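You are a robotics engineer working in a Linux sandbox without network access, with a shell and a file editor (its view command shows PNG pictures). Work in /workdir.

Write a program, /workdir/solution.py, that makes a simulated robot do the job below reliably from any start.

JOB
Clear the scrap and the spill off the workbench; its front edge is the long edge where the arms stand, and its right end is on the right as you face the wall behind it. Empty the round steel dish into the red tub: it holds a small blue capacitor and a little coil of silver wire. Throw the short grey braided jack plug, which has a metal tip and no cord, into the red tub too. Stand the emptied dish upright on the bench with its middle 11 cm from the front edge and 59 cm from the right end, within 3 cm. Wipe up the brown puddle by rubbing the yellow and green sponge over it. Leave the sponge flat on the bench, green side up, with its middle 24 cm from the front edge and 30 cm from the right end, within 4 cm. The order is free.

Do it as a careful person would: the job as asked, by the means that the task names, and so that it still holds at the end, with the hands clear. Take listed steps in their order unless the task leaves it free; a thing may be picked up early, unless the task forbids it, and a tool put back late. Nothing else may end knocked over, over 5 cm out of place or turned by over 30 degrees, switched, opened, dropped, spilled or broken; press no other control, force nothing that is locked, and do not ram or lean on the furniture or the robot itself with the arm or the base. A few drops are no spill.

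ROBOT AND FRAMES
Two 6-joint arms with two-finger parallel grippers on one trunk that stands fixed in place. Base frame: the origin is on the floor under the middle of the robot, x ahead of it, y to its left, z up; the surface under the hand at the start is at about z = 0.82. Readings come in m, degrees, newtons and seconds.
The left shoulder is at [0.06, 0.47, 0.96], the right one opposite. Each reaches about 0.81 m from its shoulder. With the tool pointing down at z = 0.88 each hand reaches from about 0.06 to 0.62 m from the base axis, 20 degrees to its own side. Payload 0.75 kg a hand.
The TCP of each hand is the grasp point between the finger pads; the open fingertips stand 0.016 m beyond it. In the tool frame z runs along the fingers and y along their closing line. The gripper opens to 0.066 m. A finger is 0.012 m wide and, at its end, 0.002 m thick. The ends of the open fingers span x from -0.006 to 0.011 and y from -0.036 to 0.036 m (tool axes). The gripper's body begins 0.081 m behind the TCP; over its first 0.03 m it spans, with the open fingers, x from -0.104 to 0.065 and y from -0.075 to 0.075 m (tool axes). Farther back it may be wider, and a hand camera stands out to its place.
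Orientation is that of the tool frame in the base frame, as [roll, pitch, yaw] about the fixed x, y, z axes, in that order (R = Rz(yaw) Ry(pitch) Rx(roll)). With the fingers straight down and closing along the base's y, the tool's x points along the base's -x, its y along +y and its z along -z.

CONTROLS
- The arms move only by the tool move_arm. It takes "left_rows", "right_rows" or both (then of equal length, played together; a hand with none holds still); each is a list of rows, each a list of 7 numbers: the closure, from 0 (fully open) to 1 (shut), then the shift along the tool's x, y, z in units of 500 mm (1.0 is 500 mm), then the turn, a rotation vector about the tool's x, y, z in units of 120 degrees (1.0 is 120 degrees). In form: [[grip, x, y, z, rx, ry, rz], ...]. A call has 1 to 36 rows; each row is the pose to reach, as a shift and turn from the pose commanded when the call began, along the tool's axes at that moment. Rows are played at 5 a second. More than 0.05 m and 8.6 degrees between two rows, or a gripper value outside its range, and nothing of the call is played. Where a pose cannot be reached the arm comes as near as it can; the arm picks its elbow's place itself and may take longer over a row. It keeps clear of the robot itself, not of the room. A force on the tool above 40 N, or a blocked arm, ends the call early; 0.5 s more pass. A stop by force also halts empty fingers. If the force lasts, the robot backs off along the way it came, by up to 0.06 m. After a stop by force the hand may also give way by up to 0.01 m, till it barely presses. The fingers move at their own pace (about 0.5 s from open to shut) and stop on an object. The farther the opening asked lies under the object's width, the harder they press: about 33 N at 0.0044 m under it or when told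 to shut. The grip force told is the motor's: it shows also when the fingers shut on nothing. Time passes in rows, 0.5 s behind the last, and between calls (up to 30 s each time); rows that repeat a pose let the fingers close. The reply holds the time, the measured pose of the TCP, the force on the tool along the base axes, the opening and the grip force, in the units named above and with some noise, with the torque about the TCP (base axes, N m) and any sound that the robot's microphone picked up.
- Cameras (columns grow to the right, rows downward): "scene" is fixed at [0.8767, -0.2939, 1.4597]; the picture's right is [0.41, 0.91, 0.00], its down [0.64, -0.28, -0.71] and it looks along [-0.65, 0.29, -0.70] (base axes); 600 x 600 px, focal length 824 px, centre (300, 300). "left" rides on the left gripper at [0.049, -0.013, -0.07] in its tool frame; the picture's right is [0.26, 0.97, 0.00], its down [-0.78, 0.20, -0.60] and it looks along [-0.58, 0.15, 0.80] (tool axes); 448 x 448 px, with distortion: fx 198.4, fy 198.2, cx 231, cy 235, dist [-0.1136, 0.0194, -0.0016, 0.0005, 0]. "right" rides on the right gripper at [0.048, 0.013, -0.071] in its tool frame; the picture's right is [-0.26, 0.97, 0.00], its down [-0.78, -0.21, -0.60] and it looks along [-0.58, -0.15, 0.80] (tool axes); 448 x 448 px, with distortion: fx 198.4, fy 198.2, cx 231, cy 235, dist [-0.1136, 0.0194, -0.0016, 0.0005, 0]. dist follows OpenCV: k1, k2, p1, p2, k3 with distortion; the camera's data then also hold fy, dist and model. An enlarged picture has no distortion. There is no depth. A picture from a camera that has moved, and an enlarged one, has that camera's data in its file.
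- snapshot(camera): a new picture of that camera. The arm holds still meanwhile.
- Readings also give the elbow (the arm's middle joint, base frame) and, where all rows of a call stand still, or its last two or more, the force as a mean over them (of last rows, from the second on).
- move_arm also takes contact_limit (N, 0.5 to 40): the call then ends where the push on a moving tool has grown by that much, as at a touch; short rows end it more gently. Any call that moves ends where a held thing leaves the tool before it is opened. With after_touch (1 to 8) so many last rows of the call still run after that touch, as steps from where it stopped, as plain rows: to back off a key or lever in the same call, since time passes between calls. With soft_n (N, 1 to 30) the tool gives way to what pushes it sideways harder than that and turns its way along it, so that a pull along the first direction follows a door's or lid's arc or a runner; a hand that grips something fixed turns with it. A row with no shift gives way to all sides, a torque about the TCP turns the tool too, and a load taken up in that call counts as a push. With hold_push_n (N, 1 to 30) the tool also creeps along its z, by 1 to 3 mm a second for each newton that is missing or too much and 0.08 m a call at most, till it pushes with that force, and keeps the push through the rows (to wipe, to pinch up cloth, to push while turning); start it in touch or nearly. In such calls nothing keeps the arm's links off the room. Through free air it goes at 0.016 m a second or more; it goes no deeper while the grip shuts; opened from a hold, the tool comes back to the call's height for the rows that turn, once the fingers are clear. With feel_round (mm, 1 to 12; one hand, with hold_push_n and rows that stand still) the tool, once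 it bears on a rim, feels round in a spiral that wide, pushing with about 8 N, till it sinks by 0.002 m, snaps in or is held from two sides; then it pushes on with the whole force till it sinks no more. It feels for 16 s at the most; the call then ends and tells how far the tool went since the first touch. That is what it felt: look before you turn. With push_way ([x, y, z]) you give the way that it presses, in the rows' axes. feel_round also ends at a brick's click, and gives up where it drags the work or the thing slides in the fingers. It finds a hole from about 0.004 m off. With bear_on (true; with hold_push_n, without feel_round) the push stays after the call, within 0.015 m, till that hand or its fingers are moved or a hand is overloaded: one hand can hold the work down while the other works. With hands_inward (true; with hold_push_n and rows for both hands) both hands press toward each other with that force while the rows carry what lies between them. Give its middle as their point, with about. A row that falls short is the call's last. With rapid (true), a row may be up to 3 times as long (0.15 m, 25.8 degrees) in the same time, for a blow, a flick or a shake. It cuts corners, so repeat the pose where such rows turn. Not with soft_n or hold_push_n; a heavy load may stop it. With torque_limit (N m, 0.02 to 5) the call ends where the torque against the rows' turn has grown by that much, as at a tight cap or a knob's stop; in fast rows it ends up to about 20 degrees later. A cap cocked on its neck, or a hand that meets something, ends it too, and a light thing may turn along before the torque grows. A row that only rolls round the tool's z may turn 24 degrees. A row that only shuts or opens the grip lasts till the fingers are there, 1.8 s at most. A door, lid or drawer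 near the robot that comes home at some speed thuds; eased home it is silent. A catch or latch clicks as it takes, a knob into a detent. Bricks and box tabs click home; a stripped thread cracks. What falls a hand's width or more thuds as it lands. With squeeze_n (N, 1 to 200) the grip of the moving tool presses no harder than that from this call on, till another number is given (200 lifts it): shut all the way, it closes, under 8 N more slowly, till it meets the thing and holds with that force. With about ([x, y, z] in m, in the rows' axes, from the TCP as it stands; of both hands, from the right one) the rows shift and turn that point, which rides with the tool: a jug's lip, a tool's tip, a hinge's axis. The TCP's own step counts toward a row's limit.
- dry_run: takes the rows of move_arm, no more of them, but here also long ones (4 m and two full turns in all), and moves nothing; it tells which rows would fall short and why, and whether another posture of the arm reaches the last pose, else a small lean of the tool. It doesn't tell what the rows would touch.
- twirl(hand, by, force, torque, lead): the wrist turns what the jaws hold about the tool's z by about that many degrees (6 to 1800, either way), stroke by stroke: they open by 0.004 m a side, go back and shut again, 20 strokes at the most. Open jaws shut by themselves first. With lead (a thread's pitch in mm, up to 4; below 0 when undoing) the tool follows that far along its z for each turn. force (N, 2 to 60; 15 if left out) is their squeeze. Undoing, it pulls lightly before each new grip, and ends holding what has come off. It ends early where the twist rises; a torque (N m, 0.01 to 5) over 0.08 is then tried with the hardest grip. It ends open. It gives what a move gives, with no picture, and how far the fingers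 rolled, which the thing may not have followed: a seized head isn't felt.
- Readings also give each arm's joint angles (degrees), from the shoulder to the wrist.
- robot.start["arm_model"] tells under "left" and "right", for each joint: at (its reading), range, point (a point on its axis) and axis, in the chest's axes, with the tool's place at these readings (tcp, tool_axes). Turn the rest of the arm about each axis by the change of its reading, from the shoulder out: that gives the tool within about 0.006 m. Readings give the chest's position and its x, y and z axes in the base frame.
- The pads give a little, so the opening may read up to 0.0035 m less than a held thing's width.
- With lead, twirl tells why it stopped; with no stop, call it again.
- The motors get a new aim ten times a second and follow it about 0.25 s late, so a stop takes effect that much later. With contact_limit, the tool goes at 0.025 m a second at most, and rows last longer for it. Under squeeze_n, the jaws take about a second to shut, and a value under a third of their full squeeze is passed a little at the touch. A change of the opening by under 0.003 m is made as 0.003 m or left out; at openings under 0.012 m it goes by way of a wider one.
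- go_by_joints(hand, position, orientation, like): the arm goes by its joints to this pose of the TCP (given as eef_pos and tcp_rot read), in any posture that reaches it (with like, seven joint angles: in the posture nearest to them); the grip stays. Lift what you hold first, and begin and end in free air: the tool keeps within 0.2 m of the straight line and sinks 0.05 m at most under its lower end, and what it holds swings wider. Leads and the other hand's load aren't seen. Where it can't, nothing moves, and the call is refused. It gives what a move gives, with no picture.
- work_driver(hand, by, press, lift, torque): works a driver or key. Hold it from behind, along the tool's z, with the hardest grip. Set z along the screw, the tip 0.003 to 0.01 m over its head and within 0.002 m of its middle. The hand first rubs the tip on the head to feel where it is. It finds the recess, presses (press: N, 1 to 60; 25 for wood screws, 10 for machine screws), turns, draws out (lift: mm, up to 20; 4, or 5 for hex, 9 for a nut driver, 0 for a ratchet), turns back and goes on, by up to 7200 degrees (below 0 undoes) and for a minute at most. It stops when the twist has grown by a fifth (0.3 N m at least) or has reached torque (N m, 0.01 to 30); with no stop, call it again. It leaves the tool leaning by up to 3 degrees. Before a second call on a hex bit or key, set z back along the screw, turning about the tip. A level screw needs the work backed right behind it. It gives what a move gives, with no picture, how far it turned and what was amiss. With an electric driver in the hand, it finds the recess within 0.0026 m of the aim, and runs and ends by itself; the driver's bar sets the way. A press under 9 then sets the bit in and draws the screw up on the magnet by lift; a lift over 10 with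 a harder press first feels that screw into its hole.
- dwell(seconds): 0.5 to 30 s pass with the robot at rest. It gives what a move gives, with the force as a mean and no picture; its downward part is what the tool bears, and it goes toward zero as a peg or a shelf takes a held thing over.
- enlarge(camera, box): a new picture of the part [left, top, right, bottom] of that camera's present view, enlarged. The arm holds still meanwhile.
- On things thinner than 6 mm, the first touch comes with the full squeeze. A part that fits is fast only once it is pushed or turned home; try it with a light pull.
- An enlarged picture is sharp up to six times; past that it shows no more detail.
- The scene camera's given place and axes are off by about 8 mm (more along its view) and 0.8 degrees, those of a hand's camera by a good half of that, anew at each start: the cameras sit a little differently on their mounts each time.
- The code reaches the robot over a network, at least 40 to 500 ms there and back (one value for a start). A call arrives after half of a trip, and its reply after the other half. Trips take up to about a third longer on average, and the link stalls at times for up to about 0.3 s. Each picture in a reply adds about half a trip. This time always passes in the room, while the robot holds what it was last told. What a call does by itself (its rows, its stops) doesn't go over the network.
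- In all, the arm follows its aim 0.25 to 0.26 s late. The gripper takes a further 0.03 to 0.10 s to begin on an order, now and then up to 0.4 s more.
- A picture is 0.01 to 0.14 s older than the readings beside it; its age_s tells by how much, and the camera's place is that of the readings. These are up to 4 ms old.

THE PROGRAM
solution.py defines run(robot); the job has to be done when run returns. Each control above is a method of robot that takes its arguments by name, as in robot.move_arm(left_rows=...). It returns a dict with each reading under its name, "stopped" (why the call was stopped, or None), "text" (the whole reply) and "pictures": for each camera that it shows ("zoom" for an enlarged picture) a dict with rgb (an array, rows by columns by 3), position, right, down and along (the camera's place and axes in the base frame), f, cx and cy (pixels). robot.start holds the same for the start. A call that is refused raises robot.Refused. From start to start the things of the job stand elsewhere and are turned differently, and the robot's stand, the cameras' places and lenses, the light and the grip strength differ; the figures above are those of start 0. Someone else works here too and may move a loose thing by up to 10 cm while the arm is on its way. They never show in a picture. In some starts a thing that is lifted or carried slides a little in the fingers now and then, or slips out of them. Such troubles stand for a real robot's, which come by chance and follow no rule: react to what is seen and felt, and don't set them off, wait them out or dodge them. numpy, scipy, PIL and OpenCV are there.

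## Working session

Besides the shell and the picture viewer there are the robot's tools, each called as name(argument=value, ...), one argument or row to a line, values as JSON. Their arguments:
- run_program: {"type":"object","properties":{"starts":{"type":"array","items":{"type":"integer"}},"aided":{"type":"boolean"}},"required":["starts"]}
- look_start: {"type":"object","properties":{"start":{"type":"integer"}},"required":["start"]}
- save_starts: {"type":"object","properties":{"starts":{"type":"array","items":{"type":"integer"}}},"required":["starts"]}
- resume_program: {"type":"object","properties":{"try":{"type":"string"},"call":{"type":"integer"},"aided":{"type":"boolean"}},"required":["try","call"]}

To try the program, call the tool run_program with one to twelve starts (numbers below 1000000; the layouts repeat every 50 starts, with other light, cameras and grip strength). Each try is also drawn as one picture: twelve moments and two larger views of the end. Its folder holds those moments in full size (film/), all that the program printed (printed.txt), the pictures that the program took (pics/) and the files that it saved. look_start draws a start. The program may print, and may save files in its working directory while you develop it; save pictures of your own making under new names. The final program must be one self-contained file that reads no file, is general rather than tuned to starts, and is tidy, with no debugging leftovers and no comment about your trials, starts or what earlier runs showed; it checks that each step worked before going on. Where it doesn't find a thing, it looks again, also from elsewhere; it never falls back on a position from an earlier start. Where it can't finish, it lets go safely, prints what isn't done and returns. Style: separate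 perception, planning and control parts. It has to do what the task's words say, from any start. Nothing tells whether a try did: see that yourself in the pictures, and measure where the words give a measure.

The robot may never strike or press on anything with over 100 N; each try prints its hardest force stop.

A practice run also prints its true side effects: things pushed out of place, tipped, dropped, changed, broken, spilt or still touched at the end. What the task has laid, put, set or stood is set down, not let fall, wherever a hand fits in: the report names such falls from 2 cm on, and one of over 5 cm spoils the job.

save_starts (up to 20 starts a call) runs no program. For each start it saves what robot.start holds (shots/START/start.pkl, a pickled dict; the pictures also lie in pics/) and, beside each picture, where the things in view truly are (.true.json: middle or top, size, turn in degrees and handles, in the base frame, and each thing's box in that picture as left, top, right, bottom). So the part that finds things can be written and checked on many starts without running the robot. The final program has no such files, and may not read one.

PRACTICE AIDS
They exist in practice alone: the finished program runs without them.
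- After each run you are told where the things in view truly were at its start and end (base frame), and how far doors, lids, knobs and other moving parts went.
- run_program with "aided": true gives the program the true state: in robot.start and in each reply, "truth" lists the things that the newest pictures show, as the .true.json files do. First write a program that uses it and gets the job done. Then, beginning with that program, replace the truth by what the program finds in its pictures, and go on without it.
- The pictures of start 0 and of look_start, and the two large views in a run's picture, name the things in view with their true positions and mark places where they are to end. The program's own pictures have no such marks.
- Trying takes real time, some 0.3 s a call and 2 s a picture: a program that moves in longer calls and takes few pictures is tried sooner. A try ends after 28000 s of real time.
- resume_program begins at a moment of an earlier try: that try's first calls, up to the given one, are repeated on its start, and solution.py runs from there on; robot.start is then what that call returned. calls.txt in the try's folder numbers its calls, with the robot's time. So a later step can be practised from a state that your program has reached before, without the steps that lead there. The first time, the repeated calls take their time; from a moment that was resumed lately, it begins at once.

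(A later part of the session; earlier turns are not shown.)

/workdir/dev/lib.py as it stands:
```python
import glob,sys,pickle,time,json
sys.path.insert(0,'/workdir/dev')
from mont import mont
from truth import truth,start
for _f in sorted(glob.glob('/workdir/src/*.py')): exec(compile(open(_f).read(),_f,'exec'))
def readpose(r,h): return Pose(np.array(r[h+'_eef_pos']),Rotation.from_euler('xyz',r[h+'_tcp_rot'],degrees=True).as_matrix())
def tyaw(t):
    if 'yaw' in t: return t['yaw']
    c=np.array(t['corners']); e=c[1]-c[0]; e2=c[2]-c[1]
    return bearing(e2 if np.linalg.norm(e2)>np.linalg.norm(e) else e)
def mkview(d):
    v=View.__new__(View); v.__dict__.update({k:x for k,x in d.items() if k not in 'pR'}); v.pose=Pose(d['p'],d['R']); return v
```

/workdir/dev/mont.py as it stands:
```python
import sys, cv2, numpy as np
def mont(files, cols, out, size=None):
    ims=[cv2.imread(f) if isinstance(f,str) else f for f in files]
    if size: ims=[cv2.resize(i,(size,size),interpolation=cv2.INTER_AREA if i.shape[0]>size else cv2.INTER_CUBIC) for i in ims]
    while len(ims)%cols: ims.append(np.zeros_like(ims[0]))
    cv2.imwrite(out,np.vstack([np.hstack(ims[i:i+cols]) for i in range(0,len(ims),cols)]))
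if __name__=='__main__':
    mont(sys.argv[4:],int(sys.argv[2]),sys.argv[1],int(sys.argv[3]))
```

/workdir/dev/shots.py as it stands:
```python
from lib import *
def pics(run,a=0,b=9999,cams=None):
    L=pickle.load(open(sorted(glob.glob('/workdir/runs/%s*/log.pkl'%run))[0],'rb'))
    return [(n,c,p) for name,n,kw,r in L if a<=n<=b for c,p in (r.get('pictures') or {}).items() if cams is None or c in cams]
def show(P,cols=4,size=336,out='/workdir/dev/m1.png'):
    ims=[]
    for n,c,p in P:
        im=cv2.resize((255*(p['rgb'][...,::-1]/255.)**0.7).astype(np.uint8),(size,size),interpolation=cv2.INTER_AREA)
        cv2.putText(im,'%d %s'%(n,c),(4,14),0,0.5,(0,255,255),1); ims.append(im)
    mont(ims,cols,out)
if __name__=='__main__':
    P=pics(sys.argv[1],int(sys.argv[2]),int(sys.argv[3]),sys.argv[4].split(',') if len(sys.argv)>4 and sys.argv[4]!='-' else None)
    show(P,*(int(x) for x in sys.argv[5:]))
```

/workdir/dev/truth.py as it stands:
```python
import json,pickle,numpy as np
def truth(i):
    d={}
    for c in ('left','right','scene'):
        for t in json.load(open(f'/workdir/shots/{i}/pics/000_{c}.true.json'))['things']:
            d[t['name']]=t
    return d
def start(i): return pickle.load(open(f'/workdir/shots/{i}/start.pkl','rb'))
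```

```bash
cd /workdir/dev; python shots.py 016_start24 68 99 left 4 400; cat ../src/10_see.py
```

```text
# ---------------------------------------------------------------- perception: pictures

# Hue range and least chroma, relative to the colour of the bench.
COLOURS = {"red": (-20, 25, 0.22), "brown": (42, 74, 0.16), "yellow to green": (73, 172, 0.24),
           "green": (128, 172, 0.24), "blue": (212, 275, 0.20)}
WORK_AREA = (np.array([0.17, -0.45]), np.array([0.68, 0.50]))


def blur(image, sigma):
    return cv2.GaussianBlur(np.asarray(image, np.float32), (0, 0), sigma)


def masked_blur(image, mask, sigma):
    return blur(image * mask, sigma) / (blur(mask, sigma) + 1e-4)


def grown(mask, radius):
    """The mask dilated, or eroded for a negative radius."""
    kernel = cv2.getStructuringElement(cv2.MORPH_ELLIPSE, (2 * abs(radius) + 1,) * 2)
    return (cv2.dilate if radius > 0 else cv2.erode)(mask.astype(np.uint8), kernel) > 0


def blobs(mask, least):
    """The connected parts of at least so many cells, the largest first."""
    count, labels, stats, _ = cv2.connectedComponentsWithStats(mask.astype(np.uint8))
    areas = stats[:, cv2.CC_STAT_AREA]
    return [labels == k for k in sorted(range(1, count), key=lambda k: -areas[k]) if areas[k] >= least]


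def sample(image, uv):
    return map_coordinates(np.asarray(image, np.float32), np.moveaxis(uv[..., ::-1], -1, 0), order=1, mode="nearest")


class Grid:
    """Square cells on the bench; rows run along x and columns along y."""

    def __init__(self, low, high, step=0.001):
        self.step = step
        self.low = np.round(np.asarray(low, float) / step) * step
        self.shape = tuple(np.maximum(np.round((np.asarray(high) - self.low) / step).astype(int), 2))

    @classmethod
    def around(cls, xy, radius, step=0.001):
        return cls(np.asarray(xy[:2]) - radius, np.asarray(xy[:2]) + radius, step)

    def place(self, cell):
        return self.low + np.asarray(cell) * self.step

    def cell(self, xy):
        return (np.asarray(xy)[..., :2] - self.low) / self.step

    def points(self, height=0.0):
        return at_height(self.place(np.moveaxis(np.indices(self.shape), 0, -1)), height)


class View:
    """A picture with its camera's pose. Colours are given relative to tint, the colour of the bench."""

    def __init__(self, picture, tint=None):
        self.rgb = np.asarray(picture["rgb"])
        axes = np.array([picture["right"], picture["down"], picture["along"]], float).T
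        self.pose = Pose(np.array(picture["position"], float), Rotation.from_matrix(axes).as_matrix())
        self.focal = np.array([picture["f"], picture.get("fy", picture["f"])], float)
        self.centre = np.array([picture["cx"], picture["cy"]], float) - 0.5
        self.distortion = np.array(picture.get("dist", np.zeros(5)), float)
        self.fingers = np.zeros(self.rgb.shape[:2], bool)
        self.tint = self._bench_colour() if tint is None else tint

    def _bench_colour(self):
        uv = np.moveaxis(np.indices(self.rgb.shape[:2])[::-1, 3::6, 3::6], 0, -1).reshape(-1, 2)
        xy = self.on_plane(uv)[:, :2]
        colours = self.rgb[uv[:, 1], uv[:, 0]].astype(float) + 4
        pale = (colours.mean(1) > 62) & (colours.min(1) > 0.55 * colours.max(1))
        on_bench = pale & np.all((xy > (0.28, -0.4)) & (xy < (0.6, 0.45)), axis=1)
        return np.median(colours[on_bench if on_bench.sum() > 60 else slice(None)], axis=0)

    def at(self, pose):
        view = copy.copy(self)
        view.pose = pose
        return view

    def hidden_by(self, points):
        """The same view, in which what these points enclose counts as covered."""
        view, mask = copy.copy(self), np.zeros(self.fingers.shape, np.uint8)
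        cv2.fillConvexPoly(mask, cv2.convexHull(np.round(self.project(points)).astype(np.int32)), 1)
        view.fingers = self.fingers | grown(mask, 4)
        return view

    def project(self, points):
        q = (np.asarray(points) - self.pose.p) @ self.pose.R
        x, y = np.clip(np.moveaxis(q[..., :2] / np.maximum(q[..., 2:], 1e-4), -1, 0), -5, 5)
        k1, k2, p1, p2, k3 = self.distortion
        r = x * x + y * y
        radial = 1 + r * (k1 + r * (k2 + r * k3))
        bent = [x * radial + 2 * p1 * x * y + p2 * (r + 2 * x * x), y * radial + p1 * (r + 2 * y * y) + 2 * p2 * x * y]
        return np.stack(bent, -1) * self.focal + self.centre

    def on_plane(self, uv, height=0.0):
        """Where the rays through these pixels meet the level plane at this height over the bench."""
        bent = ((np.asarray(uv, float) - self.centre) / self.focal).reshape(-1, 1, 2)
        steps = (cv2.TERM_CRITERIA_COUNT, 20, 0)
        flat = cv2.undistortPointsIter(bent, np.eye(3), self.distortion, None, None, steps).reshape(-1, 2)
        rays = np.c_[flat, np.ones(len(flat))] @ self.pose.R.T
        return self.pose.p + rays * ((BENCH_Z + height - self.pose.p[2]) / np.minimum(rays[:, 2:], -1e-3))

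    def shows(self, uv):
        inside = np.all((uv > 1) & (uv < np.array(self.fingers.shape[::-1]) - 2), axis=-1)
        return inside & (sample(self.fingers, uv) < 0.01)

    def plan(self, grid, height, *images):
        """Which cells of a level plane are in view, then each image as seen from above on that plane."""
        uv = self.project(grid.points(height)).astype(np.float32)
        middle = self.on_plane(np.array(self.fingers.shape[::-1]) / 2, height)[0]
        sigma = max(0.4 * grid.step / self.pixel_size(middle), 0.1)
        warped = [cv2.remap(blur(image, sigma), uv, None, cv2.INTER_LINEAR, borderMode=cv2.BORDER_REPLICATE)
                  for image in images]
        return self.shows(uv), *warped

    def pixel_size(self, points):
        """About how much of the bench one pixel covers at these points."""
        ray = np.asarray(points) - self.pose.p
        far = np.linalg.norm(ray, axis=-1)
        off_axis = np.maximum(ray @ self.pose.R[:, 2] / far, 0.05)
        return far / self.focal[0] * off_axis / np.sqrt(np.maximum(-ray[..., 2] / far, 0.01))

    @cached_property
    def light(self):
        return np.log((self.rgb.mean(-1, dtype=np.float32) + 4) / np.float32(self.tint.mean()))

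    @cached_property
    def _hue_chroma(self):
        logs = np.log((blur(self.rgb, 0.7) + 4) / self.tint.astype(np.float32))
        a, b = logs[..., 0] - logs[..., 1], logs[..., 1] - logs[..., 2]
        return (np.degrees(np.arctan2(b, a)) + 60) % 360 - 60, np.hypot(a, b)

    @property
    def chroma(self):
        return self._hue_chroma[1]

    @property
    def black(self):
        """Where the robot itself, or another black thing, may hide something."""
        return self.fingers | ((self.light < -0.7) & (self.chroma < 0.22))

    def colour(self, name):
        low, high, least = COLOURS[name]
        hue, chroma = self._hue_chroma
        return (hue > low) & (hue < high) & (chroma > least) & (self.light > -2.2) & ~self.fingers


# ---------------------------------------------------------------- perception: the bench and the cameras

def grain(view, grid):
    """The speckle of the bare bench at unit contrast, and the cells in which it shows."""
    seen, light, chroma = view.plan(grid, 0.0, view.light, view.chroma)
    smooth = blur(light, 2.0)
    other = ~seen | (blur(chroma, 1.5) > 0.15) | (smooth < -0.8) | (np.abs(smooth - blur(light, 5.0)) > 0.06)
    bare = ~grown(other, 3) & (view.pixel_size(grid.points()) < 0.003)
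    speckle = (blur(light, 1.0) - masked_blur(light, bare, 4.0)) * bare
    contrast = np.sqrt(masked_blur(speckle ** 2, bare, 10))
    bare &= contrast > 0.003
    return np.clip(speckle / (contrast + 1e-4), -2.5, 2.5) * bare, bare


class BenchMap:
    """The grain of the bench top, against which a picture's true camera pose is found."""
    PATCH = 16

    def __init__(self, view):
        self.grid = Grid((0.02, -0.80), (0.86, 0.70))
        self.grain, self.known = grain(view, self.grid)

    def add(self, view):
        speckle, bare = grain(view, self.grid)
        new = bare & ~self.known
        self.grain[new] = speckle[new]
        self.known |= new

    def _matches(self, view, search):
        """Middles of patches where the view puts them, and where the map has them."""
        half, reach = self.PATCH, self.PATCH + search
        span, margin = min(0.42, 2.2 * (view.pose.p[2] - BENCH_Z)), (search + 2) * self.grid.step
        grid = Grid(np.maximum(view.pose.p[:2] - span, self.grid.low + margin),
                    np.minimum(view.pose.p[:2] + span, self.grid.place(self.grid.shape) - margin))
        speckle, bare = grain(view, grid)
        top, left = np.round(self.grid.cell(grid.low)).astype(int)
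        known = self.known[top:top + bare.shape[0], left:left + bare.shape[1]]
        size = (2 * half + 1,) * 2
        usable = (cv2.blur(bare.astype(np.float32), size) > 0.65) & (cv2.blur(known.astype(np.float32), size) > 0.5)
        usable[:half] = usable[-half - 1:] = usable[:, :half] = usable[:, -half - 1:] = False
        stride = max(7, int(np.sqrt(usable.sum() / 70)))
        pairs = []
        for r, c in np.argwhere(usable[::stride, ::stride]) * stride:
            area = self.grain[top + r - reach:top + r + reach + 1, left + c - reach:left + c + reach + 1]
            patch = speckle[r - half:r + half + 1, c - half:c + half + 1]
            score = cv2.matchTemplate(area, patch, cv2.TM_CCORR) / patch.size
            i, j = np.unravel_index(score.argmax(), score.shape)
            if score[i, j] > 0.25 and 0 < i < 2 * search and 0 < j < 2 * search:
                sides = np.array([[score[i - 1, j], score[i + 1, j]], [score[i, j - 1], score[i, j + 1]]])
                peak = (i, j) + (sides[:, 0] - sides[:, 1]) / (2 * sides.sum(1) - 4 * score[i, j] - 1e-9)
                pairs.append([grid.place((r, c)), grid.place((r, c) + peak - search)])
        return np.array(pairs).reshape(-1, 2, 2).transpose(1, 0, 2)

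    def locate(self, guess, search=70):
        """The view at its true pose with its ties to the map (points, pixels), or None."""
        view = guess
        for cells, tolerance in ((search, 0.003), (10, 0.0015), (4, 0.001)):
            seen, mapped = self._matches(view, cells)
            fitting = cv2.findHomography(seen, mapped, cv2.RANSAC, tolerance, maxIters=4000)[1] if len(seen) > 9 else None
            if fitting is None or fitting.sum() < (10 if cells == search else 20):
                return None
            fitting = fitting.ravel() > 0
            points, pixels = at_height(mapped[fitting]), view.project(at_height(seen[fitting]))

            def misfit(change):
                pixel_errors = guess.at(guess.pose.nudged(change)).project(points) - pixels
                return np.r_[pixel_errors.ravel() / 0.5, change[:3] / 0.015, change[3:] / 0.08]

            change = least_squares(misfit, np.zeros(6), x_scale=[0.01] * 3 + [0.05] * 3, loss="soft_l1").x
            if np.linalg.norm(change[:3]) > 0.09 or np.linalg.norm(change[3:]) > 0.22:
                return None
            view = guess.at(guess.pose.nudged(change))
        view.ties = points, pixels
        return view


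def adjust_scene_camera(scene, hand_views):
    """The scene camera's pose that agrees best with the hands' pictures and the arms' readings.

    hand_views holds, for each picture, the view as read, the TCP as read and the view located on the scene's map.
    """
    in_scene = [scene.project(located.ties[0]) for _, _, located in hand_views]

    def misfit(changes):
        changes = changes.reshape(-1, 6)
        camera = scene.at(scene.pose.nudged(changes[0]))
        errors = [changes[0, :3] @ scene.pose.R / (0.006, 0.006, 0.012), changes[0, 3:] / 0.01]
        for (read, tcp, located), uv, change in zip(hand_views, in_scene, changes[1:]):
            pose = located.pose.nudged(change)
            errors += [(located.at(pose).project(camera.on_plane(uv)) - located.ties[1]).ravel() / 0.3,
                       (pose @ (read.pose.inverse() @ tcp) - tcp) / (0.008, 0.008, 0.005),
                       turn_between(read.pose.R, pose.R) / 4]
        return np.concatenate(errors)

    count = len(hand_views) + 1
    fit = least_squares(misfit, np.zeros(6 * count), x_scale=0.01, loss="soft_l1", max_nfev=25)
    return scene.pose.nudged(fit.x[:6])


@dataclass(frozen=True, eq=False)
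class BenchEdges:
    """The bench's front right corner, the way into the bench and the way along it."""
    corner: np.ndarray
    inward: np.ndarray
    leftward: np.ndarray

    def place(self, from_front, from_right):
        return self.corner + from_front * self.inward + from_right * self.leftward

    def measure(self, xy):
        """How far a place is from the front edge and from the right end."""
        return (xy - self.corner) @ self.inward, (xy - self.corner) @ self.leftward


def find_edges(views):
    """The bench's front and right edges, or None unless both show.

    The top is where located views agree on the grain; near its border, an edge is a straight step in all of them.
    """
    grid = Grid((0.08, -0.80), (0.70, 0.40))
    grains, bares = zip(*(grain(view, grid) for view in views))
    witnesses = np.sum(bares, axis=0)
    agreement = (np.sum(grains, axis=0) ** 2 - np.sum(np.square(grains), axis=0)) / np.maximum(witnesses * (witnesses - 1), 1)
    top = np.any(blobs(grown(grown(blur(agreement, 4) > 0.22, -4), 4), 1500), axis=0)
    if top.sum() < 20000:
        return None
    row = np.argmax(top.sum(1) > 0.3 * top.sum(1).max())
    column = np.argmax(top[row:row + 250].sum(0) > 50)
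    rough = grid.place((row, column))
    steps, shown = np.zeros((2, *grid.shape)), np.zeros(grid.shape)
    for view in views:
        seen, light = view.plan(grid, 0.0, view.light)
        seen = grown(seen & (view.pixel_size(grid.points()) < 0.0035), -6)
        shown += seen
        for axis, sigmas in enumerate(((6, 1.3), (1.3, 6))):
            slope = np.gradient(cv2.GaussianBlur(light, (0, 0), sigmas[0], sigmaY=sigmas[1]), axis=axis)
            steps[axis] += seen * np.abs(slope) / (np.abs(slope) + 0.02)

    def best_line(axis, start, length, yaws):
        """The strength, yaw and offset of the best line near the one that runs from start."""
        lines = []
        for yaw in yaws:
            normal, along = heading(yaw + 90 * np.array([axis, 1 - axis]))
            offsets = (start + length / 2 * np.eye(2)[1 - axis]) @ normal + np.arange(-0.024, 0.015, 0.0005)
            points = offsets[:, None, None] * normal + (start @ along + np.arange(0.01, length, 0.004))[:, None] * along
            step, count = (sample(image, grid.cell(points)[..., ::-1]).mean(1) for image in (steps[axis], shown))
            strength = step / np.maximum(count, 1)
            lines.append((strength.max() - np.median(strength), yaw, offsets[strength.argmax()]))
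        return max(lines)

    front_strength, yaw, front = best_line(0, rough, 0.75, np.arange(-4, 4.1, 0.1))
    end_strength, _, end = best_line(1, rough, 0.2, [yaw])
    if min(front_strength, end_strength) < 0.15:
        return None
    inward, leftward = heading(yaw), heading(yaw + 90)
    return BenchEdges(front * inward + end * leftward, inward, leftward)


def finger_edges(opening, side):
    """Three edges of a finger's outline in the tool frame, as (from, to): lower edge, tip and outer ridge."""
    low, high = (np.array([x, side * opening / 2, FINGERTIP - 0.001]) for x in (-0.0042, 0.0054))
    outer = high + (0, side * 0.0019, 0)
    return [(low + 0.03 * np.array([-0.357, side * 0.102, -1]), low), (low, high),
            (outer, outer + 0.018 * np.array([0.2, side * 0.456, -1]))]


def calibrate_mount(view, mount, opening):
    """The camera's true pose in the tool frame, from the fingers' outline against the bench; None if it is unclear."""
    shares = np.linspace(0.1, 0.9, 9)[:, None]
    edges = [(a + shares * (b - a), side) for side in (-1, 1) for a, b in finger_edges(opening, side)]
    points = np.concatenate([edge for edge, _ in edges])
    outward = []
    for edge, side in edges:
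        first, last = view.at(mount).project(edge[[0, -1]])
        outward += [side * np.array([last[1] - first[1], first[0] - last[0]]) / distance(first, last)] * len(edge)
    outward = np.array(outward)

    def contrast(shifts, light, gap):
        uv = view.at(mount).project(points - np.reshape(shifts, (-1, 1, 3)))
        return np.clip(sample(light, uv + gap * outward) - sample(light, uv - gap * outward), -0.3, 1.0).mean(1)

    brightness = np.exp(view.light)
    shifts = np.moveaxis(np.mgrid[-12:13, -12:13, -12:13:2], 0, -1).reshape(-1, 3) * 0.001
    rough = shifts[contrast(shifts, blur(brightness, 1.2), 2.0).argmax()]
    sharp = blur(brightness, 0.6)
    fit = minimize(lambda shift: -contrast(shift, sharp, 1.0)[0], rough, method="Nelder-Mead",
                   options={"initial_simplex": rough + 0.001 * np.eye(4, 3), "xatol": 2e-5, "fatol": 1e-5})
    return mount.shifted(fit.x) if contrast(fit.x, sharp, 3.0)[0] > 0.35 else None


def finger_mask(view, mount, opening):
    """The pixels of a hand camera's view that its own fingers cover."""
    mask = np.zeros(view.rgb.shape[:2], np.uint8)
    for side in (-1, 1):
        (lower, low), _, (outer, ridge) = finger_edges(opening, side)
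        root = [low + 2.6 * (lower - low), outer + 3.6 * (ridge - outer)]
        outline = np.concatenate([np.linspace(a, b, 12) for a, b in ((root[0], low), (outer, root[1]))])
        uv = view.at(mount).project(outline)
        far = uv[[-1, 0]] + [[side * 900, 500], [0, 900]]
        cv2.fillPoly(mask, [np.round(np.r_[uv, far]).astype(np.int32)], 1)
    dark = [part for part in blobs(grown(view.black, -2), 400) if (part & (mask > 0)).any()]
    near = grown(mask, int(0.22 * view.focal[0])) if dark else False
    return grown((mask > 0) | (np.any(dark, axis=0) & near), 3)
```

View /workdir/dev/m1.png

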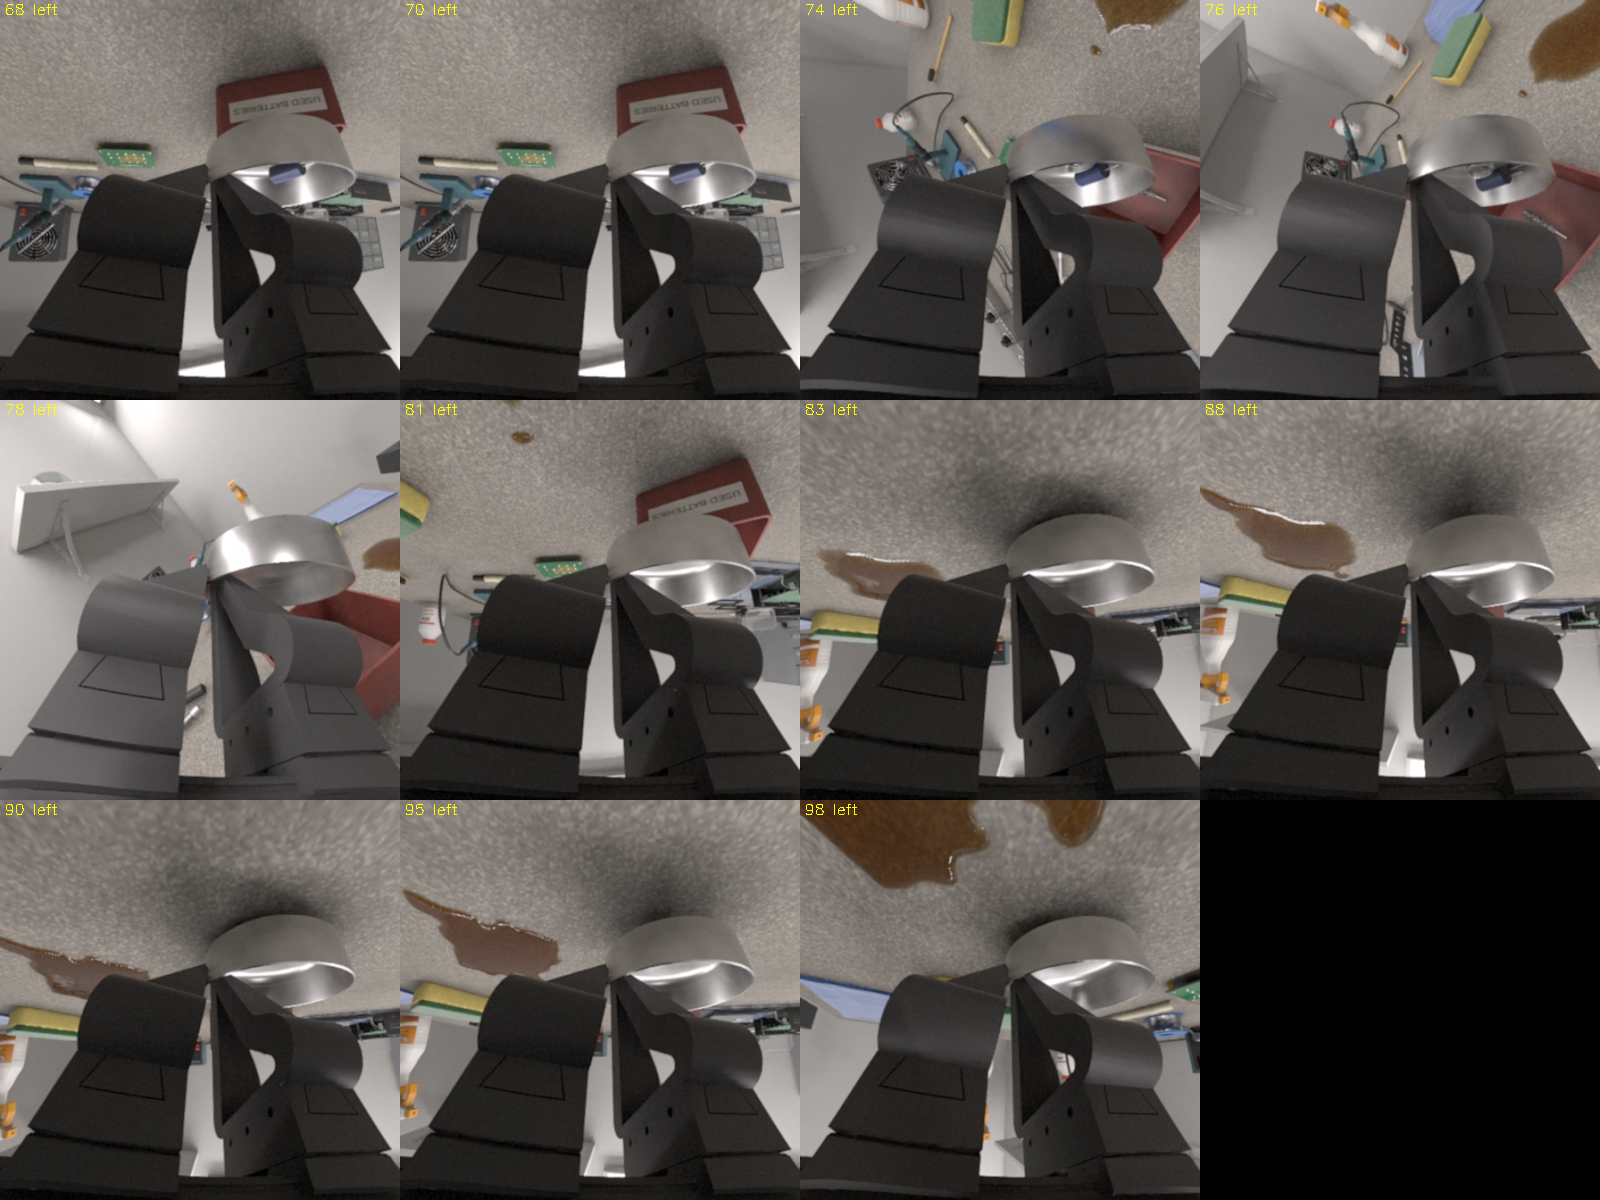

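```bash
cd /workdir/dev; cat lib.py replay.py; cat ../src/20_plan.py
```

```text
import glob,sys,pickle,time,json
sys.path.insert(0,'/workdir/dev')
from mont import mont
from truth import truth,start
for _f in sorted(glob.glob('/workdir/src/*.py')): exec(compile(open(_f).read(),_f,'exec'))
def readpose(r,h): return Pose(np.array(r[h+'_eef_pos']),Rotation.from_euler('xyz',r[h+'_tcp_rot'],degrees=True).as_matrix())
def tyaw(t):
    if 'yaw' in t: return t['yaw']
    c=np.array(t['corners']); e=c[1]-c[0]; e2=c[2]-c[1]
    return bearing(e2 if np.linalg.norm(e2)>np.linalg.norm(e) else e)
def mkview(d):
    v=View.__new__(View); v.__dict__.update({k:x for k,x in d.items() if k not in 'pR'}); v.pose=Pose(d['p'],d['R']); return v
import pickle,sys,glob,os
def load(run,current=False):
    """returns (namespace, fake robot) for replaying a logged run"""
    d=sorted(glob.glob('/workdir/runs/%s*'%run))[0]; L=pickle.load(open(d+'/log.pkl','rb'))
    src=''.join(open(f).read() for f in sorted(glob.glob('/workdir/src/*.py'))) if current else open(d+'/solution.py').read().split('# ================================================================ dev recorder')[0]
    import types; m=types.ModuleType('sol'); sys.modules['sol']=m; exec(compile(src,'sol','exec'),m.__dict__)
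    class End(BaseException): pass
    class Fake:
        class Refused(Exception): pass
        start=L[0][3]; n=0; calls=[e for e in L[1:] if e[0]!='view']
        def __getattr__(s,name):
            def call(**kw):
                if s.n>=len(s.calls) or s.calls[s.n][0]!=name: raise End(s.n)
                s.n+=1; return dict(s.calls[s.n-1][3],text='')
            return call
    Fake.End=End
    return m,Fake()

# ---------------------------------------------------------------- planning: reach and clearance

def excess(value, easy, limit):
    """Zero up to easy, one at limit, and prohibitive beyond it."""
    share = np.maximum((value - easy) / (limit - easy), 0)
    return np.where(share > 1, 100 + share, share ** 2)


FEASIBLE = 100  # plans that cost less break no limit
EASY = 2.2  # plans that cost less keep well away from all limits


def cheapest(options):
    """The best of some plans, each of which begins with its cost."""
    return min(options, key=lambda option: option[0])


class Arm:
    """One arm's geometry, and how its true tool pose lies against the readings."""

    def __init__(self, model, chest, camera):
        points = np.array(model["point"]) + chest
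        self.camera = camera  # in the tool frame
        self.shoulder = points[1]
        self.upper, self.fore = distance(points[1], points[3]), distance(points[3], points[5])
        self.hand = distance(points[5], np.add(model["tcp"], chest))
        self.offset, self.twist = np.zeros(3), np.eye(3)

    def true(self, read):
        return Pose(read.p + self.offset, self.twist @ read.R)

    def as_read(self, true):
        return Pose(true.p - self.offset, self.twist.T @ true.R)

    def outward(self, xy):
        """The heading from the shoulder to a place."""
        return bearing(np.asarray(xy)[..., :2] - self.shoulder[:2])

    def joints(self, read):
        """The angles at waist, shoulder and elbow and the wrist's swivel, bend and roll for poses as read."""
        wrist = read.p - self.hand * read.R[..., 2]
        out, up = np.linalg.norm(wrist[..., :2] - self.shoulder[:2], axis=-1), wrist[..., 2] - self.shoulder[2]
        elbow = np.arccos(np.clip((out ** 2 + up ** 2 - self.upper ** 2 - self.fore ** 2) / (2 * self.upper * self.fore), -1, 1))
        lean = np.arctan2(out, up) - np.arctan2(self.fore * np.sin(elbow), self.upper + self.fore * np.cos(elbow))
        waist = self.outward(wrist)
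        m = np.swapaxes(turn(UP, waist) @ turn(Y_AXIS, np.degrees(lean + elbow)), -1, -2) @ read.R
        rest = [lean, elbow, np.arctan2(m[..., 1, 2], m[..., 0, 2]), np.arccos(np.clip(m[..., 2, 2], -1, 1)),
                np.arctan2(m[..., 2, 1], -m[..., 2, 0])]
        return np.stack([waist, *np.degrees(rest)], -1)

    def forearm(self, joints):
        """The forearm's pose at the wrist, its z pointing away from the elbow."""
        waist, lean, elbow = np.moveaxis(joints[..., :3], -1, 0)
        upper, fore = (turn(UP, waist) @ turn(Y_AXIS, angle) for angle in (lean, lean + elbow))
        return Pose(self.shoulder + self.upper * upper[..., 2] + self.fore * fore[..., 2], fore)

    def tool(self, joints):
        swivel, bend, roll = np.moveaxis(joints[..., 3:], -1, 0)
        forearm = self.forearm(joints)
        orientation = forearm.R @ turn(UP, swivel) @ turn(Y_AXIS, bend) @ turn(UP, roll)
        return Pose(forearm.p + self.hand * orientation[..., 2], orientation)

    def links(self, poses):
        """Points along the forearm."""
        return self.forearm(self.joints(self.as_read(poses))) @ np.outer([0, -0.08, -0.16], UP)

    def strain(self, poses):
        """The cost of poses by how near the joints come to their ends. A straight elbow reads its friction as great force."""
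        _, lean, elbow, swivel, bend, roll = np.moveaxis(self.joints(self.as_read(poses)), -1, 0)
        return (3 * excess(-elbow, -54, -25) + excess(elbow, 130, 145) + excess(lean, 62, 77)
                + excess(-bend, -38, -16) + excess(bend, 105, 121)
                + excess(np.abs(swivel), 90, 160) + excess(np.abs(roll), 90, 165))


def tool_orientation(yaw, tilt=0.0, lean_heading=None):
    """Fingers down, closing across the heading yaw, then tilted so that they point towards lean_heading (or yaw)."""
    axis = at_height(heading((yaw if lean_heading is None else lean_heading) - 90.0), -BENCH_Z)
    return turn(axis, tilt) @ turn(UP, yaw) @ FINGERS_DOWN


def tool_yaw(poses):
    return bearing(poses.R[..., 1]) - 90


def finger_points(opening):
    """Points on the fingers' hull in the tool frame, from the tips up."""
    back = np.array([0, 0.008, 0.016, 0.026, 0.038, 0.052, 0.07])
    return np.array([(x, side * (opening / 2 + y), FINGERTIP - 0.001 - b) for b in back for side in (-1, 1)
                     for x in (-0.005 - 0.3 * b, 0.006 + 0.22 * b) for y in (0, 0.002 + 0.48 * b)])


def box_points(xs, ys, zs):
    return [(x, y, z) for x in xs for y in ys for z in zs]


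# The fingers' rail, the housing behind it, the camera in front of it, and the wrist.
BODY_POINTS = np.array(box_points((-0.035, 0.035), (-0.075, -0.037, 0, 0.037, 0.075), (-0.081, -0.111))
                       + box_points((-0.104, -0.07), (-0.025, 0.025), (-0.088, -0.135))
                       + box_points((0.065,), (-0.03, 0, 0.03), (-0.06, -0.111))
                       + [(0.04 * c, 0.04 * s, -0.17) for c, s in heading(np.arange(0, 360, 60))])
FOREARM_RADIUS = 0.045
PLATFORM_FRONT, PLATFORM_TOP = 0.19, 0.90
CRUISE_Z = BENCH_Z + TUB.height + FINGERTIP + 0.025  # an empty hand passes over the tub wherever that may be


def hull_points(shape):
    """Points round the foot and the top of a shape, in its own frame."""
    spokes = heading(np.arange(15, 360, 30.0))
    ring = np.sign(spokes) * (np.array([shape.length, shape.width]) / 2 - shape.corner) + shape.corner * spokes
    ring = np.r_[ring, (ring + np.roll(ring, 1, axis=0)) / 2]
    return np.concatenate([np.c_[ring, np.full(len(ring), z)] for z in (0, shape.height)])


def keep_out(edges):
    """The back of the bench and its right rear corner, where tall tools and bottles are kept, as solid things."""
    parts = (((0.42, 0.9), (-0.1, 1.6), 0.15), ((0.275, 0.9), (-0.1, 0.13), 0.23))  # from the front, from the right, height
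    return [Thing(Shape(np.ptp(deep), np.ptp(along), 0.0, height), edges.place(np.mean(deep), np.mean(along)),
                  bearing(edges.inward)) for deep, along, height in parts]


class Room:
    """What stands in the way."""

    def __init__(self, things):
        self.things = [thing for thing in things if thing is not None]

    def plus(self, *things):
        return Room([*self.things, *things])

    def gap(self, points):
        """The least distance of each set of points from the things and from the robot's own platform."""
        gaps = [np.maximum(points[..., 0] - PLATFORM_FRONT, points[..., 2] - PLATFORM_TOP)]
        gaps += [np.maximum(thing.outside(points), points[..., 2] - BENCH_Z - thing.shape.height) for thing in self.things]
        return np.min(gaps, axis=0).min(-1)

    def cost(self, arm, poses, opening, load=None, touched=(), margin=0.0):
        """The cost of tool poses by reach and clearance.

        Fingers and load may come near the things in touched; the hand's body keeps an added margin from all things.
        """
        whole = self.plus(*touched)
        body, links = poses @ BODY_POINTS, arm.links(poses)
        body_gap = np.minimum(whole.gap(body) - margin, body[..., 2].min(-1) - BENCH_Z)
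        link_gap = np.minimum(whole.gap(links), links[..., 2].min(-1) - BENCH_Z) - FOREARM_RADIUS
        low_points = finger_points(opening) if load is None else np.r_[finger_points(opening), load]
        return (arm.strain(poses) + excess(-body_gap, -0.03, -0.004) + excess(-link_gap, -0.05, -0.01)
                + excess(-self.gap(poses @ low_points), -0.018, -0.002))


def arm_yaw(arm, pose):
    """The tool's yaw, counted so that the way from one value to another stays within the wrist's range."""
    outward = arm.outward(pose.p)
    return outward + wrapped(tool_yaw(pose) - outward)


def route(arm, room, start, goal, opening, load=None):
    """The cost and the poses of a path of the form up, across, down. A load stays as low as it can.

    Where the straight way is out of reach, the path bows toward the shoulder.
    """
    swing = arm_yaw(arm, goal) - arm_yaw(arm, start)
    unswung = Pose(goal.p, turn(UP, -swing) @ goal.R)
    shares = np.linspace(0, 1, 3 + int(max(distance(start.p, goal.p) / 0.015, abs(swing) / 8)))
    across = Pose.stack([start.toward(unswung, share) for share in shares])
    across = Pose(across.p, turn(UP, swing * shares) @ across.R)
    inward = at_height(-heading(arm.outward(across.p)) * np.sin(np.pi * shares)[:, None], -BENCH_Z)
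    lowest, options = min(start.p[2], goal.p[2]), []
    for least, bow in product(np.arange(0, 0.15, 0.01) + (max(lowest, CRUISE_Z) if load is None else lowest), (0, 0.03, 0.07)):
        path = across.shifted(np.maximum(least - across.p[:, 2:], 0) * UP + bow * inward)
        cost = room.cost(arm, path, opening, load)[1:].max() + 4 * (least - BENCH_Z) + 6 * bow
        options.append((cost, [path[k] for k in range(len(shares))] + [goal]))
    return cheapest(options)


# ---------------------------------------------------------------- planning: the steps

class Grasp(NamedTuple):
    """A way of taking a thing. Poses are the tool's, in the thing's frame."""
    cost: float
    hand: str
    opening: float
    stages: list  # on the way on to the thing; the first two are for looking at it
    grip: Pose  # once the fingers have closed


def with_tips_at(xy, height, orientation, opening):
    """The tool pose with the middle of its fingertips over xy and their lowest corner at this height."""
    tips = finger_points(opening)[:8] @ orientation.T
    return Pose(at_height(xy, height - tips[:, 2].min()) - FINGERTIP * orientation[:, 2] * (1, 1, 0), orientation)


def plan_view(arms, room, xy, height):
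    """A tool pose whose camera sees a place from this height and about straight above; as (cost, hand, pose)."""
    options, rim = [], at_height(xy + 0.05 * heading(np.arange(0, 360, 15)))
    for (hand, arm), swing, tilt, short in product(arms.items(), range(-160, 161, 20), range(0, 51, 10), (0, 0.02, 0.035)):
        outward = arm.outward(xy)
        orientation = tool_orientation(outward + swing, tilt, outward)
        pose = Pose(at_height(xy - short * heading(outward), height) - orientation @ arm.camera.p, orientation)
        rays = pose.inverse() @ rim - arm.camera.p
        off_axis = np.degrees(np.arccos(rays @ arm.camera.R[:, 2] / np.linalg.norm(rays, axis=1)))
        x, y, _ = (arm.camera.p + rays * (FINGERTIP - arm.camera.p[2]) / rays[:, 2:]).T
        hidden = np.mean((off_axis > 46) | ((np.abs(y) > FULL_OPENING / 2 - 0.003) & (x < 0.011)))
        options.append((room.cost(arm, pose, FULL_OPENING) + 6 * hidden + 15 * short + abs(swing) / 400, hand, pose))
    return cheapest(options)


def pinch_opening(shape):
    return shape.width + 0.019


def plan_pinch(arms, room, thing, tub):
    """The best grasp across the width of a small thing, by a hand that also reaches the tub if there is one."""
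    grasps, opening = [], pinch_opening(thing.shape)
    drops = {hand: min(plan_drop(arm, room, tub, finger_points(opening))[0], FEASIBLE / 2) for hand, arm in arms.items()}
    room = room.plus(tub)
    for (hand, arm), yaw in product(arms.items(), thing.yaw + np.arange(0, 360, 30 if thing.shape.round else 180)):
        leans = [(tilt, yaw) for tilt in (0, 12, -12, 24, -24, 36)] + list(product((8, 16), (yaw + 90, yaw - 90)))
        for tilt, lean_heading in leans:
            pose = with_tips_at(thing.xy, 0.0, tool_orientation(yaw, tilt, lean_heading), opening)
            poses = [pose.raised(height) for height in (0.065, 0.035, 0.012, 0)]
            cost = room.cost(arm, Pose.stack(poses), opening, touched=[thing]).max()
            cost += drops[hand] / 3 + (abs(tilt) / 30 if lean_heading == yaw else tilt / 8)
            stages = [thing.pose.inverse() @ pose for pose in poses]
            grasps.append(Grasp(cost, hand, opening, stages, stages[-1]))
    return cheapest(grasps)


DROP_OPENING = 0.022


def plan_drop(arm, room, tub, load):
    """The cost, and the tool's poses over the tub and in it, for letting go of a small thing with the points load."""
    options, outward = [], arm.outward(tub.xy)
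    points = np.r_[finger_points(DROP_OPENING), load]
    for tilt, swing, height in product(range(0, 41, 10), (0, -30, 30), (0.02, 0.028, 0.036, 0.046)):
        place = tub.xy + heading(outward) * np.tan(np.radians(tilt)) * (TUB.height - height) / 2
        pose = with_tips_at(place, height, tool_orientation(outward + swing, tilt, outward), DROP_OPENING)
        pose = pose.raised(max(BENCH_Z + 0.012 - (pose @ points)[:, 2].min(), 0))
        placed = pose @ points
        free = np.maximum(-tub.outside(placed) - 0.003, placed[:, 2] - BENCH_Z - TUB.height).min()
        poses = [pose.raised(BENCH_Z + TUB.height + 0.02 - placed[:, 2].min()), pose]
        cost = room.cost(arm, Pose.stack(poses), DROP_OPENING, touched=[tub]).max()
        options.append((cost + excess(-free, -0.016, -0.006) + 25 * height + tilt / 60, poses))
    return cheapest(options)


DISH_OPENING = 0.022
DISH_HOVER = 0.05
POUR_TILTS = np.arange(0, 131, 10)
POUR_YAWS = np.arange(-140, 141, 10)


def rim_grip(tilt, side):
    """The tool's pose in the dish's frame for a grip on its wall; the fingers point along x, tilted from upright."""
    tip_height = 0.011
    middle = 0.55 * (DISH.height - tip_height) * np.tan(np.radians(tilt))
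    return with_tips_at((middle, side * (DISH.corner - 0.002)), tip_height, tool_orientation(0.0, tilt), 0.0).raised(-BENCH_Z)


def plan_stand(arm, room, thing, grip, content=None):
    """The yaw that best suits taking or leaving a thing with this grip, clear of its content; as (cost, Thing)."""
    yaws = np.arange(0, 360, 7.5)
    poses = Pose(np.tile(at_height(thing.xy), (len(yaws), 1)), turn(UP, yaws)) @ grip
    costs = np.max([room.cost(arm, poses.raised(height), DISH_OPENING, touched=[thing]) for height in (0, DISH_HOVER)], axis=0)
    costs += np.abs(wrapped(tool_yaw(poses) - arm.outward(thing.xy))) / 300
    if content is not None:
        gap = content.outside(poses @ finger_points(DISH_OPENING)[:16]).min(-1)
        costs += np.clip(1 - gap / 0.008, 0, 1.5)
    return costs.min(), replace(thing, yaw=yaws[costs.argmin()])


def plan_pour(arm, room, tub, grip):
    """The cost and the tool's poses for tipping the held dish over the tub, from level to past upright.

    For each part of the rim that could serve as the lip, the dish's yaw along the way is found by dynamic programming.
    """
    load = grip.inverse() @ hull_points(DISH)[::2]
    tilts = POUR_TILTS[:, None] + 0.0 * POUR_YAWS
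    yaws = arm.outward(tub.xy) - tool_yaw(grip) + POUR_YAWS + 0.0 * tilts
    apart = np.abs(np.subtract.outer(POUR_YAWS, POUR_YAWS))
    options = []
    for lip_angle in bearing(grip.p) + np.arange(80, 281, 20):
        lip = np.r_[DISH.corner * heading(lip_angle), DISH.height]
        orientations = turn(UP, yaws) @ turn(np.r_[heading(lip_angle + 90), 0], tilts)
        lips = at_height(tub.xy - 0.012 * heading(yaws + lip_angle), TUB.height + 0.016)
        lips[..., 2] += DISH.height * np.maximum(np.cos(np.radians(tilts)), 0) + np.maximum(0.008 - tilts / 5000, 0)
        tools = Pose(lips - orientations @ lip, orientations) @ grip
        lifts = np.maximum(BENCH_Z + 0.028 - (tools @ BODY_POINTS)[..., 2].min(-1), 0)
        tools = tools.shifted(lifts[..., None] * UP)
        costs = room.plus(tub).cost(arm, tools, 0.005, load, margin=0.018) + excess(lifts, 0, 0.045) * 4
        wrist = arm.joints(arm.as_read(tools))[..., 3:]
        total, ways = costs[0], []
        for k in range(1, len(POUR_TILTS)):
            swing = np.abs(wrist[k, :, None] - wrist[k - 1, None, :]).max(-1)
            step = total + excess(apart, 0, 21) / (2 if POUR_TILTS[k] < 70 else 1) + excess(swing, 15, 45)
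            ways.append(step.argmin(1))
            total = step.min(1) + costs[k]
        columns = [total.argmin()]
        for way in ways[::-1]:
            columns.insert(0, way[columns[0]])
        cost = total.min() if total.min() >= FEASIBLE else total.min() / 5
        options.append((cost, [tools[k, column] for k, column in enumerate(columns)]))
    return cheapest(options)


def plan_dish_grasp(arms, room, dish, capacitor, destination, tub=None):
    """The best grasp for bringing the dish to a place, by way of a pour into the tub if one is given."""
    options = []
    for (hand, arm), tilt, side in product(arms.items(), (20, 32, 42), (-1, 1)):
        grip = rim_grip(tilt, side)
        cost, turned = plan_stand(arm, room.plus(tub), dish, grip, capacitor)
        cost += plan_stand(arm, room.plus(tub), Thing(DISH, destination), sagged(grip))[0] + tilt / 100
        stages = [dish.pose.inverse() @ turned.pose @ grip.raised(height) for height in (DISH_HOVER, 0.03, 0)]
        options.append((Grasp(cost, hand, DISH_OPENING, stages, stages[-1]), sagged(grip)))
    best = None
    for grasp, grip in sorted(options, key=lambda option: option[0].cost):
        if best is not None and grasp.cost >= best.cost:
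            break
        if tub is not None and grasp.cost < FEASIBLE:
            grasp = grasp._replace(cost=grasp.cost + plan_pour(arms[grasp.hand], room, tub, grip)[0])
        best = cheapest([grasp, best or grasp])
    return best


def clear_place(room, shape, goal, leeway):
    """The place within leeway of the goal that keeps a thing clear of the others, whichever way it is turned."""
    places = Grid.around(goal, leeway, leeway / 8).points().reshape(-1, 3)
    away = np.linalg.norm(places[:, :2] - goal, axis=1)
    gaps = room.gap(places[:, None]) - shape.length / 2
    best = np.argmax(np.where(away <= leeway, np.minimum(gaps, 0.018) - 0.3 * away, -1))
    if gaps[best] < 0.002:
        raise Failed("something stands in its place")
    return places[best, :2]


SPONGE_GRIP = 0.042
# The sponge is as wide as the open jaws. One finger goes down beside it and keeps nudging it while the other follows.
# For each stage: the roll, and how far the first fingertip is beside the sponge and over its top.
STRADDLE = [(18, 0.005, 0.035), (18, 0.005, 0.008), (18, 0.005, -0.009), (18, -0.002, -0.009),
            (0, -0.006, -0.009), (0, -0.008, -0.02)]


def sponge_reach(arm, places, grip):
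    """The strain of bringing the held sponge to all these places at the one yaw that suits them best."""
    sponges = Pose(at_height(places)[:, None], turn(UP, np.arange(0, 360, 15.0)))
    tools = sponges @ grip
    return arm.strain(Pose(tools.p, np.broadcast_to(tools.R, tools.p.shape + (3,)))).max(0).min()


def plan_straddle(arms, room, sponge, errands):
    """The best way of getting a finger down either side of the sponge; errands lists sets of places to reach with it."""
    grasps = []
    for (hand, arm), yaw, tilt, side in product(arms.items(), (0, 180), (0, 12, -12, 24, -24, 34, -34), (-1, 1)):
        level = tool_orientation(yaw, tilt)
        tip = np.array([0, side * np.sign(level[1, 1]) * FULL_OPENING / 2, FINGERTIP - 0.001])
        ahead = level[0, 2] * 0.012
        stages = []
        for roll, beside, over in STRADDLE:
            orientation = turn(X_AXIS, -side * roll) @ level
            place = np.array([ahead, side * (FULL_OPENING / 2 + beside), SPONGE.height + over])
            stages.append(Pose(place - orientation @ tip, orientation))
        cost = room.cost(arm, sponge.pose @ Pose.stack(stages), FULL_OPENING, touched=[sponge]).max() + abs(tilt) / 30
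        grip = Pose(stages[-1].p * (1, 0, 1), level)
        grasps.append(Grasp(cost + sum(sponge_reach(arm, places, grip) for places in errands), hand, FULL_OPENING, stages, grip))
    return cheapest(grasps)


def plan_wipe(arm, room, spill, grip):
    """The cost and the tool's poses for rubbing the held sponge to and fro over the places in spill, clear of the things."""
    edges = np.r_[finger_points(SPONGE_GRIP), grip.inverse() @ hull_points(SPONGE)]
    spill = spill[::len(spill) // 400 + 1]
    options = [(np.inf, None)]
    for yaw in np.arange(0, 360, 15):
        axes = heading(np.array([yaw, yaw + 90]))
        low, high = (spill @ axes.T).min(0), (spill @ axes.T).max(0)
        middle, half = (low + high) / 2, np.maximum((high - low) / 2 - (0.022, 0.0), (0, 0.022))
        if arm.strain(Thing(SPONGE, middle @ axes, yaw).pose @ grip) >= FEASIBLE:
            continue
        stroke = np.linspace(-half[1], half[1], int(half[1] / 0.003))
        lanes = np.linspace(-half[0], half[0], int(np.ceil(half[0] / 0.014)) + 1)
        wanted = (middle + [(lane, side) for lane in lanes for side in (*stroke, *stroke[::-1])]) @ axes
        places = Grid.around(middle @ axes, 0.1, 0.004).points().reshape(-1, 3)
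        tools = Pose(places, np.tile(turn(UP, yaw), (len(places), 1, 1))) @ grip
        usable = np.flatnonzero((room.gap(tools @ edges) > 0.009) & (arm.strain(tools) < FEASIBLE))
        if not len(usable):
            continue
        chosen = usable[np.linalg.norm(wanted[:, None] - places[usable, :2], axis=-1).argmin(1)]
        passes = (Thing(SPONGE, np.zeros(2), yaw).outside(spill[:, None] - places[chosen, :2]) < -0.006).sum(1)
        cost = room.cost(arm, tools[chosen], SPONGE_GRIP).max() + 60 * np.mean(np.maximum(1 - passes / 8, 0))
        cost += 100 * max(np.linalg.norm(np.diff(places[chosen], axis=0), axis=-1).max() - 0.03, 0)
        options.append((cost, [tools[k] for k in chosen[::2]]))
    return cheapest(options)


def plan_sponge_rest(arm, room, xy, grip):
    """The cost, the sponge at rest, and the shift that draws the open jaws off along its length, where they don't catch it."""
    options = []
    for yaw, way in product(np.arange(0, 360, 15), (-1, 1)):
        sponge = Thing(SPONGE, xy, yaw)
        pose, shift = sponge.pose @ grip, np.r_[way * 0.074 * heading(yaw), 0]
        poses = Pose.stack([pose, pose.shifted(shift / 2), pose.shifted(shift), pose.shifted(shift).raised(0.04)])
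        cost = room.cost(arm, poses, FULL_OPENING).max() + excess(-room.gap(sponge.pose @ hull_points(SPONGE)), -0.02, 0.0)
        options.append((cost + abs(wrapped(tool_yaw(pose))) / 90 + 8 * shift[0], sponge, shift))
    return cheapest(options)
```

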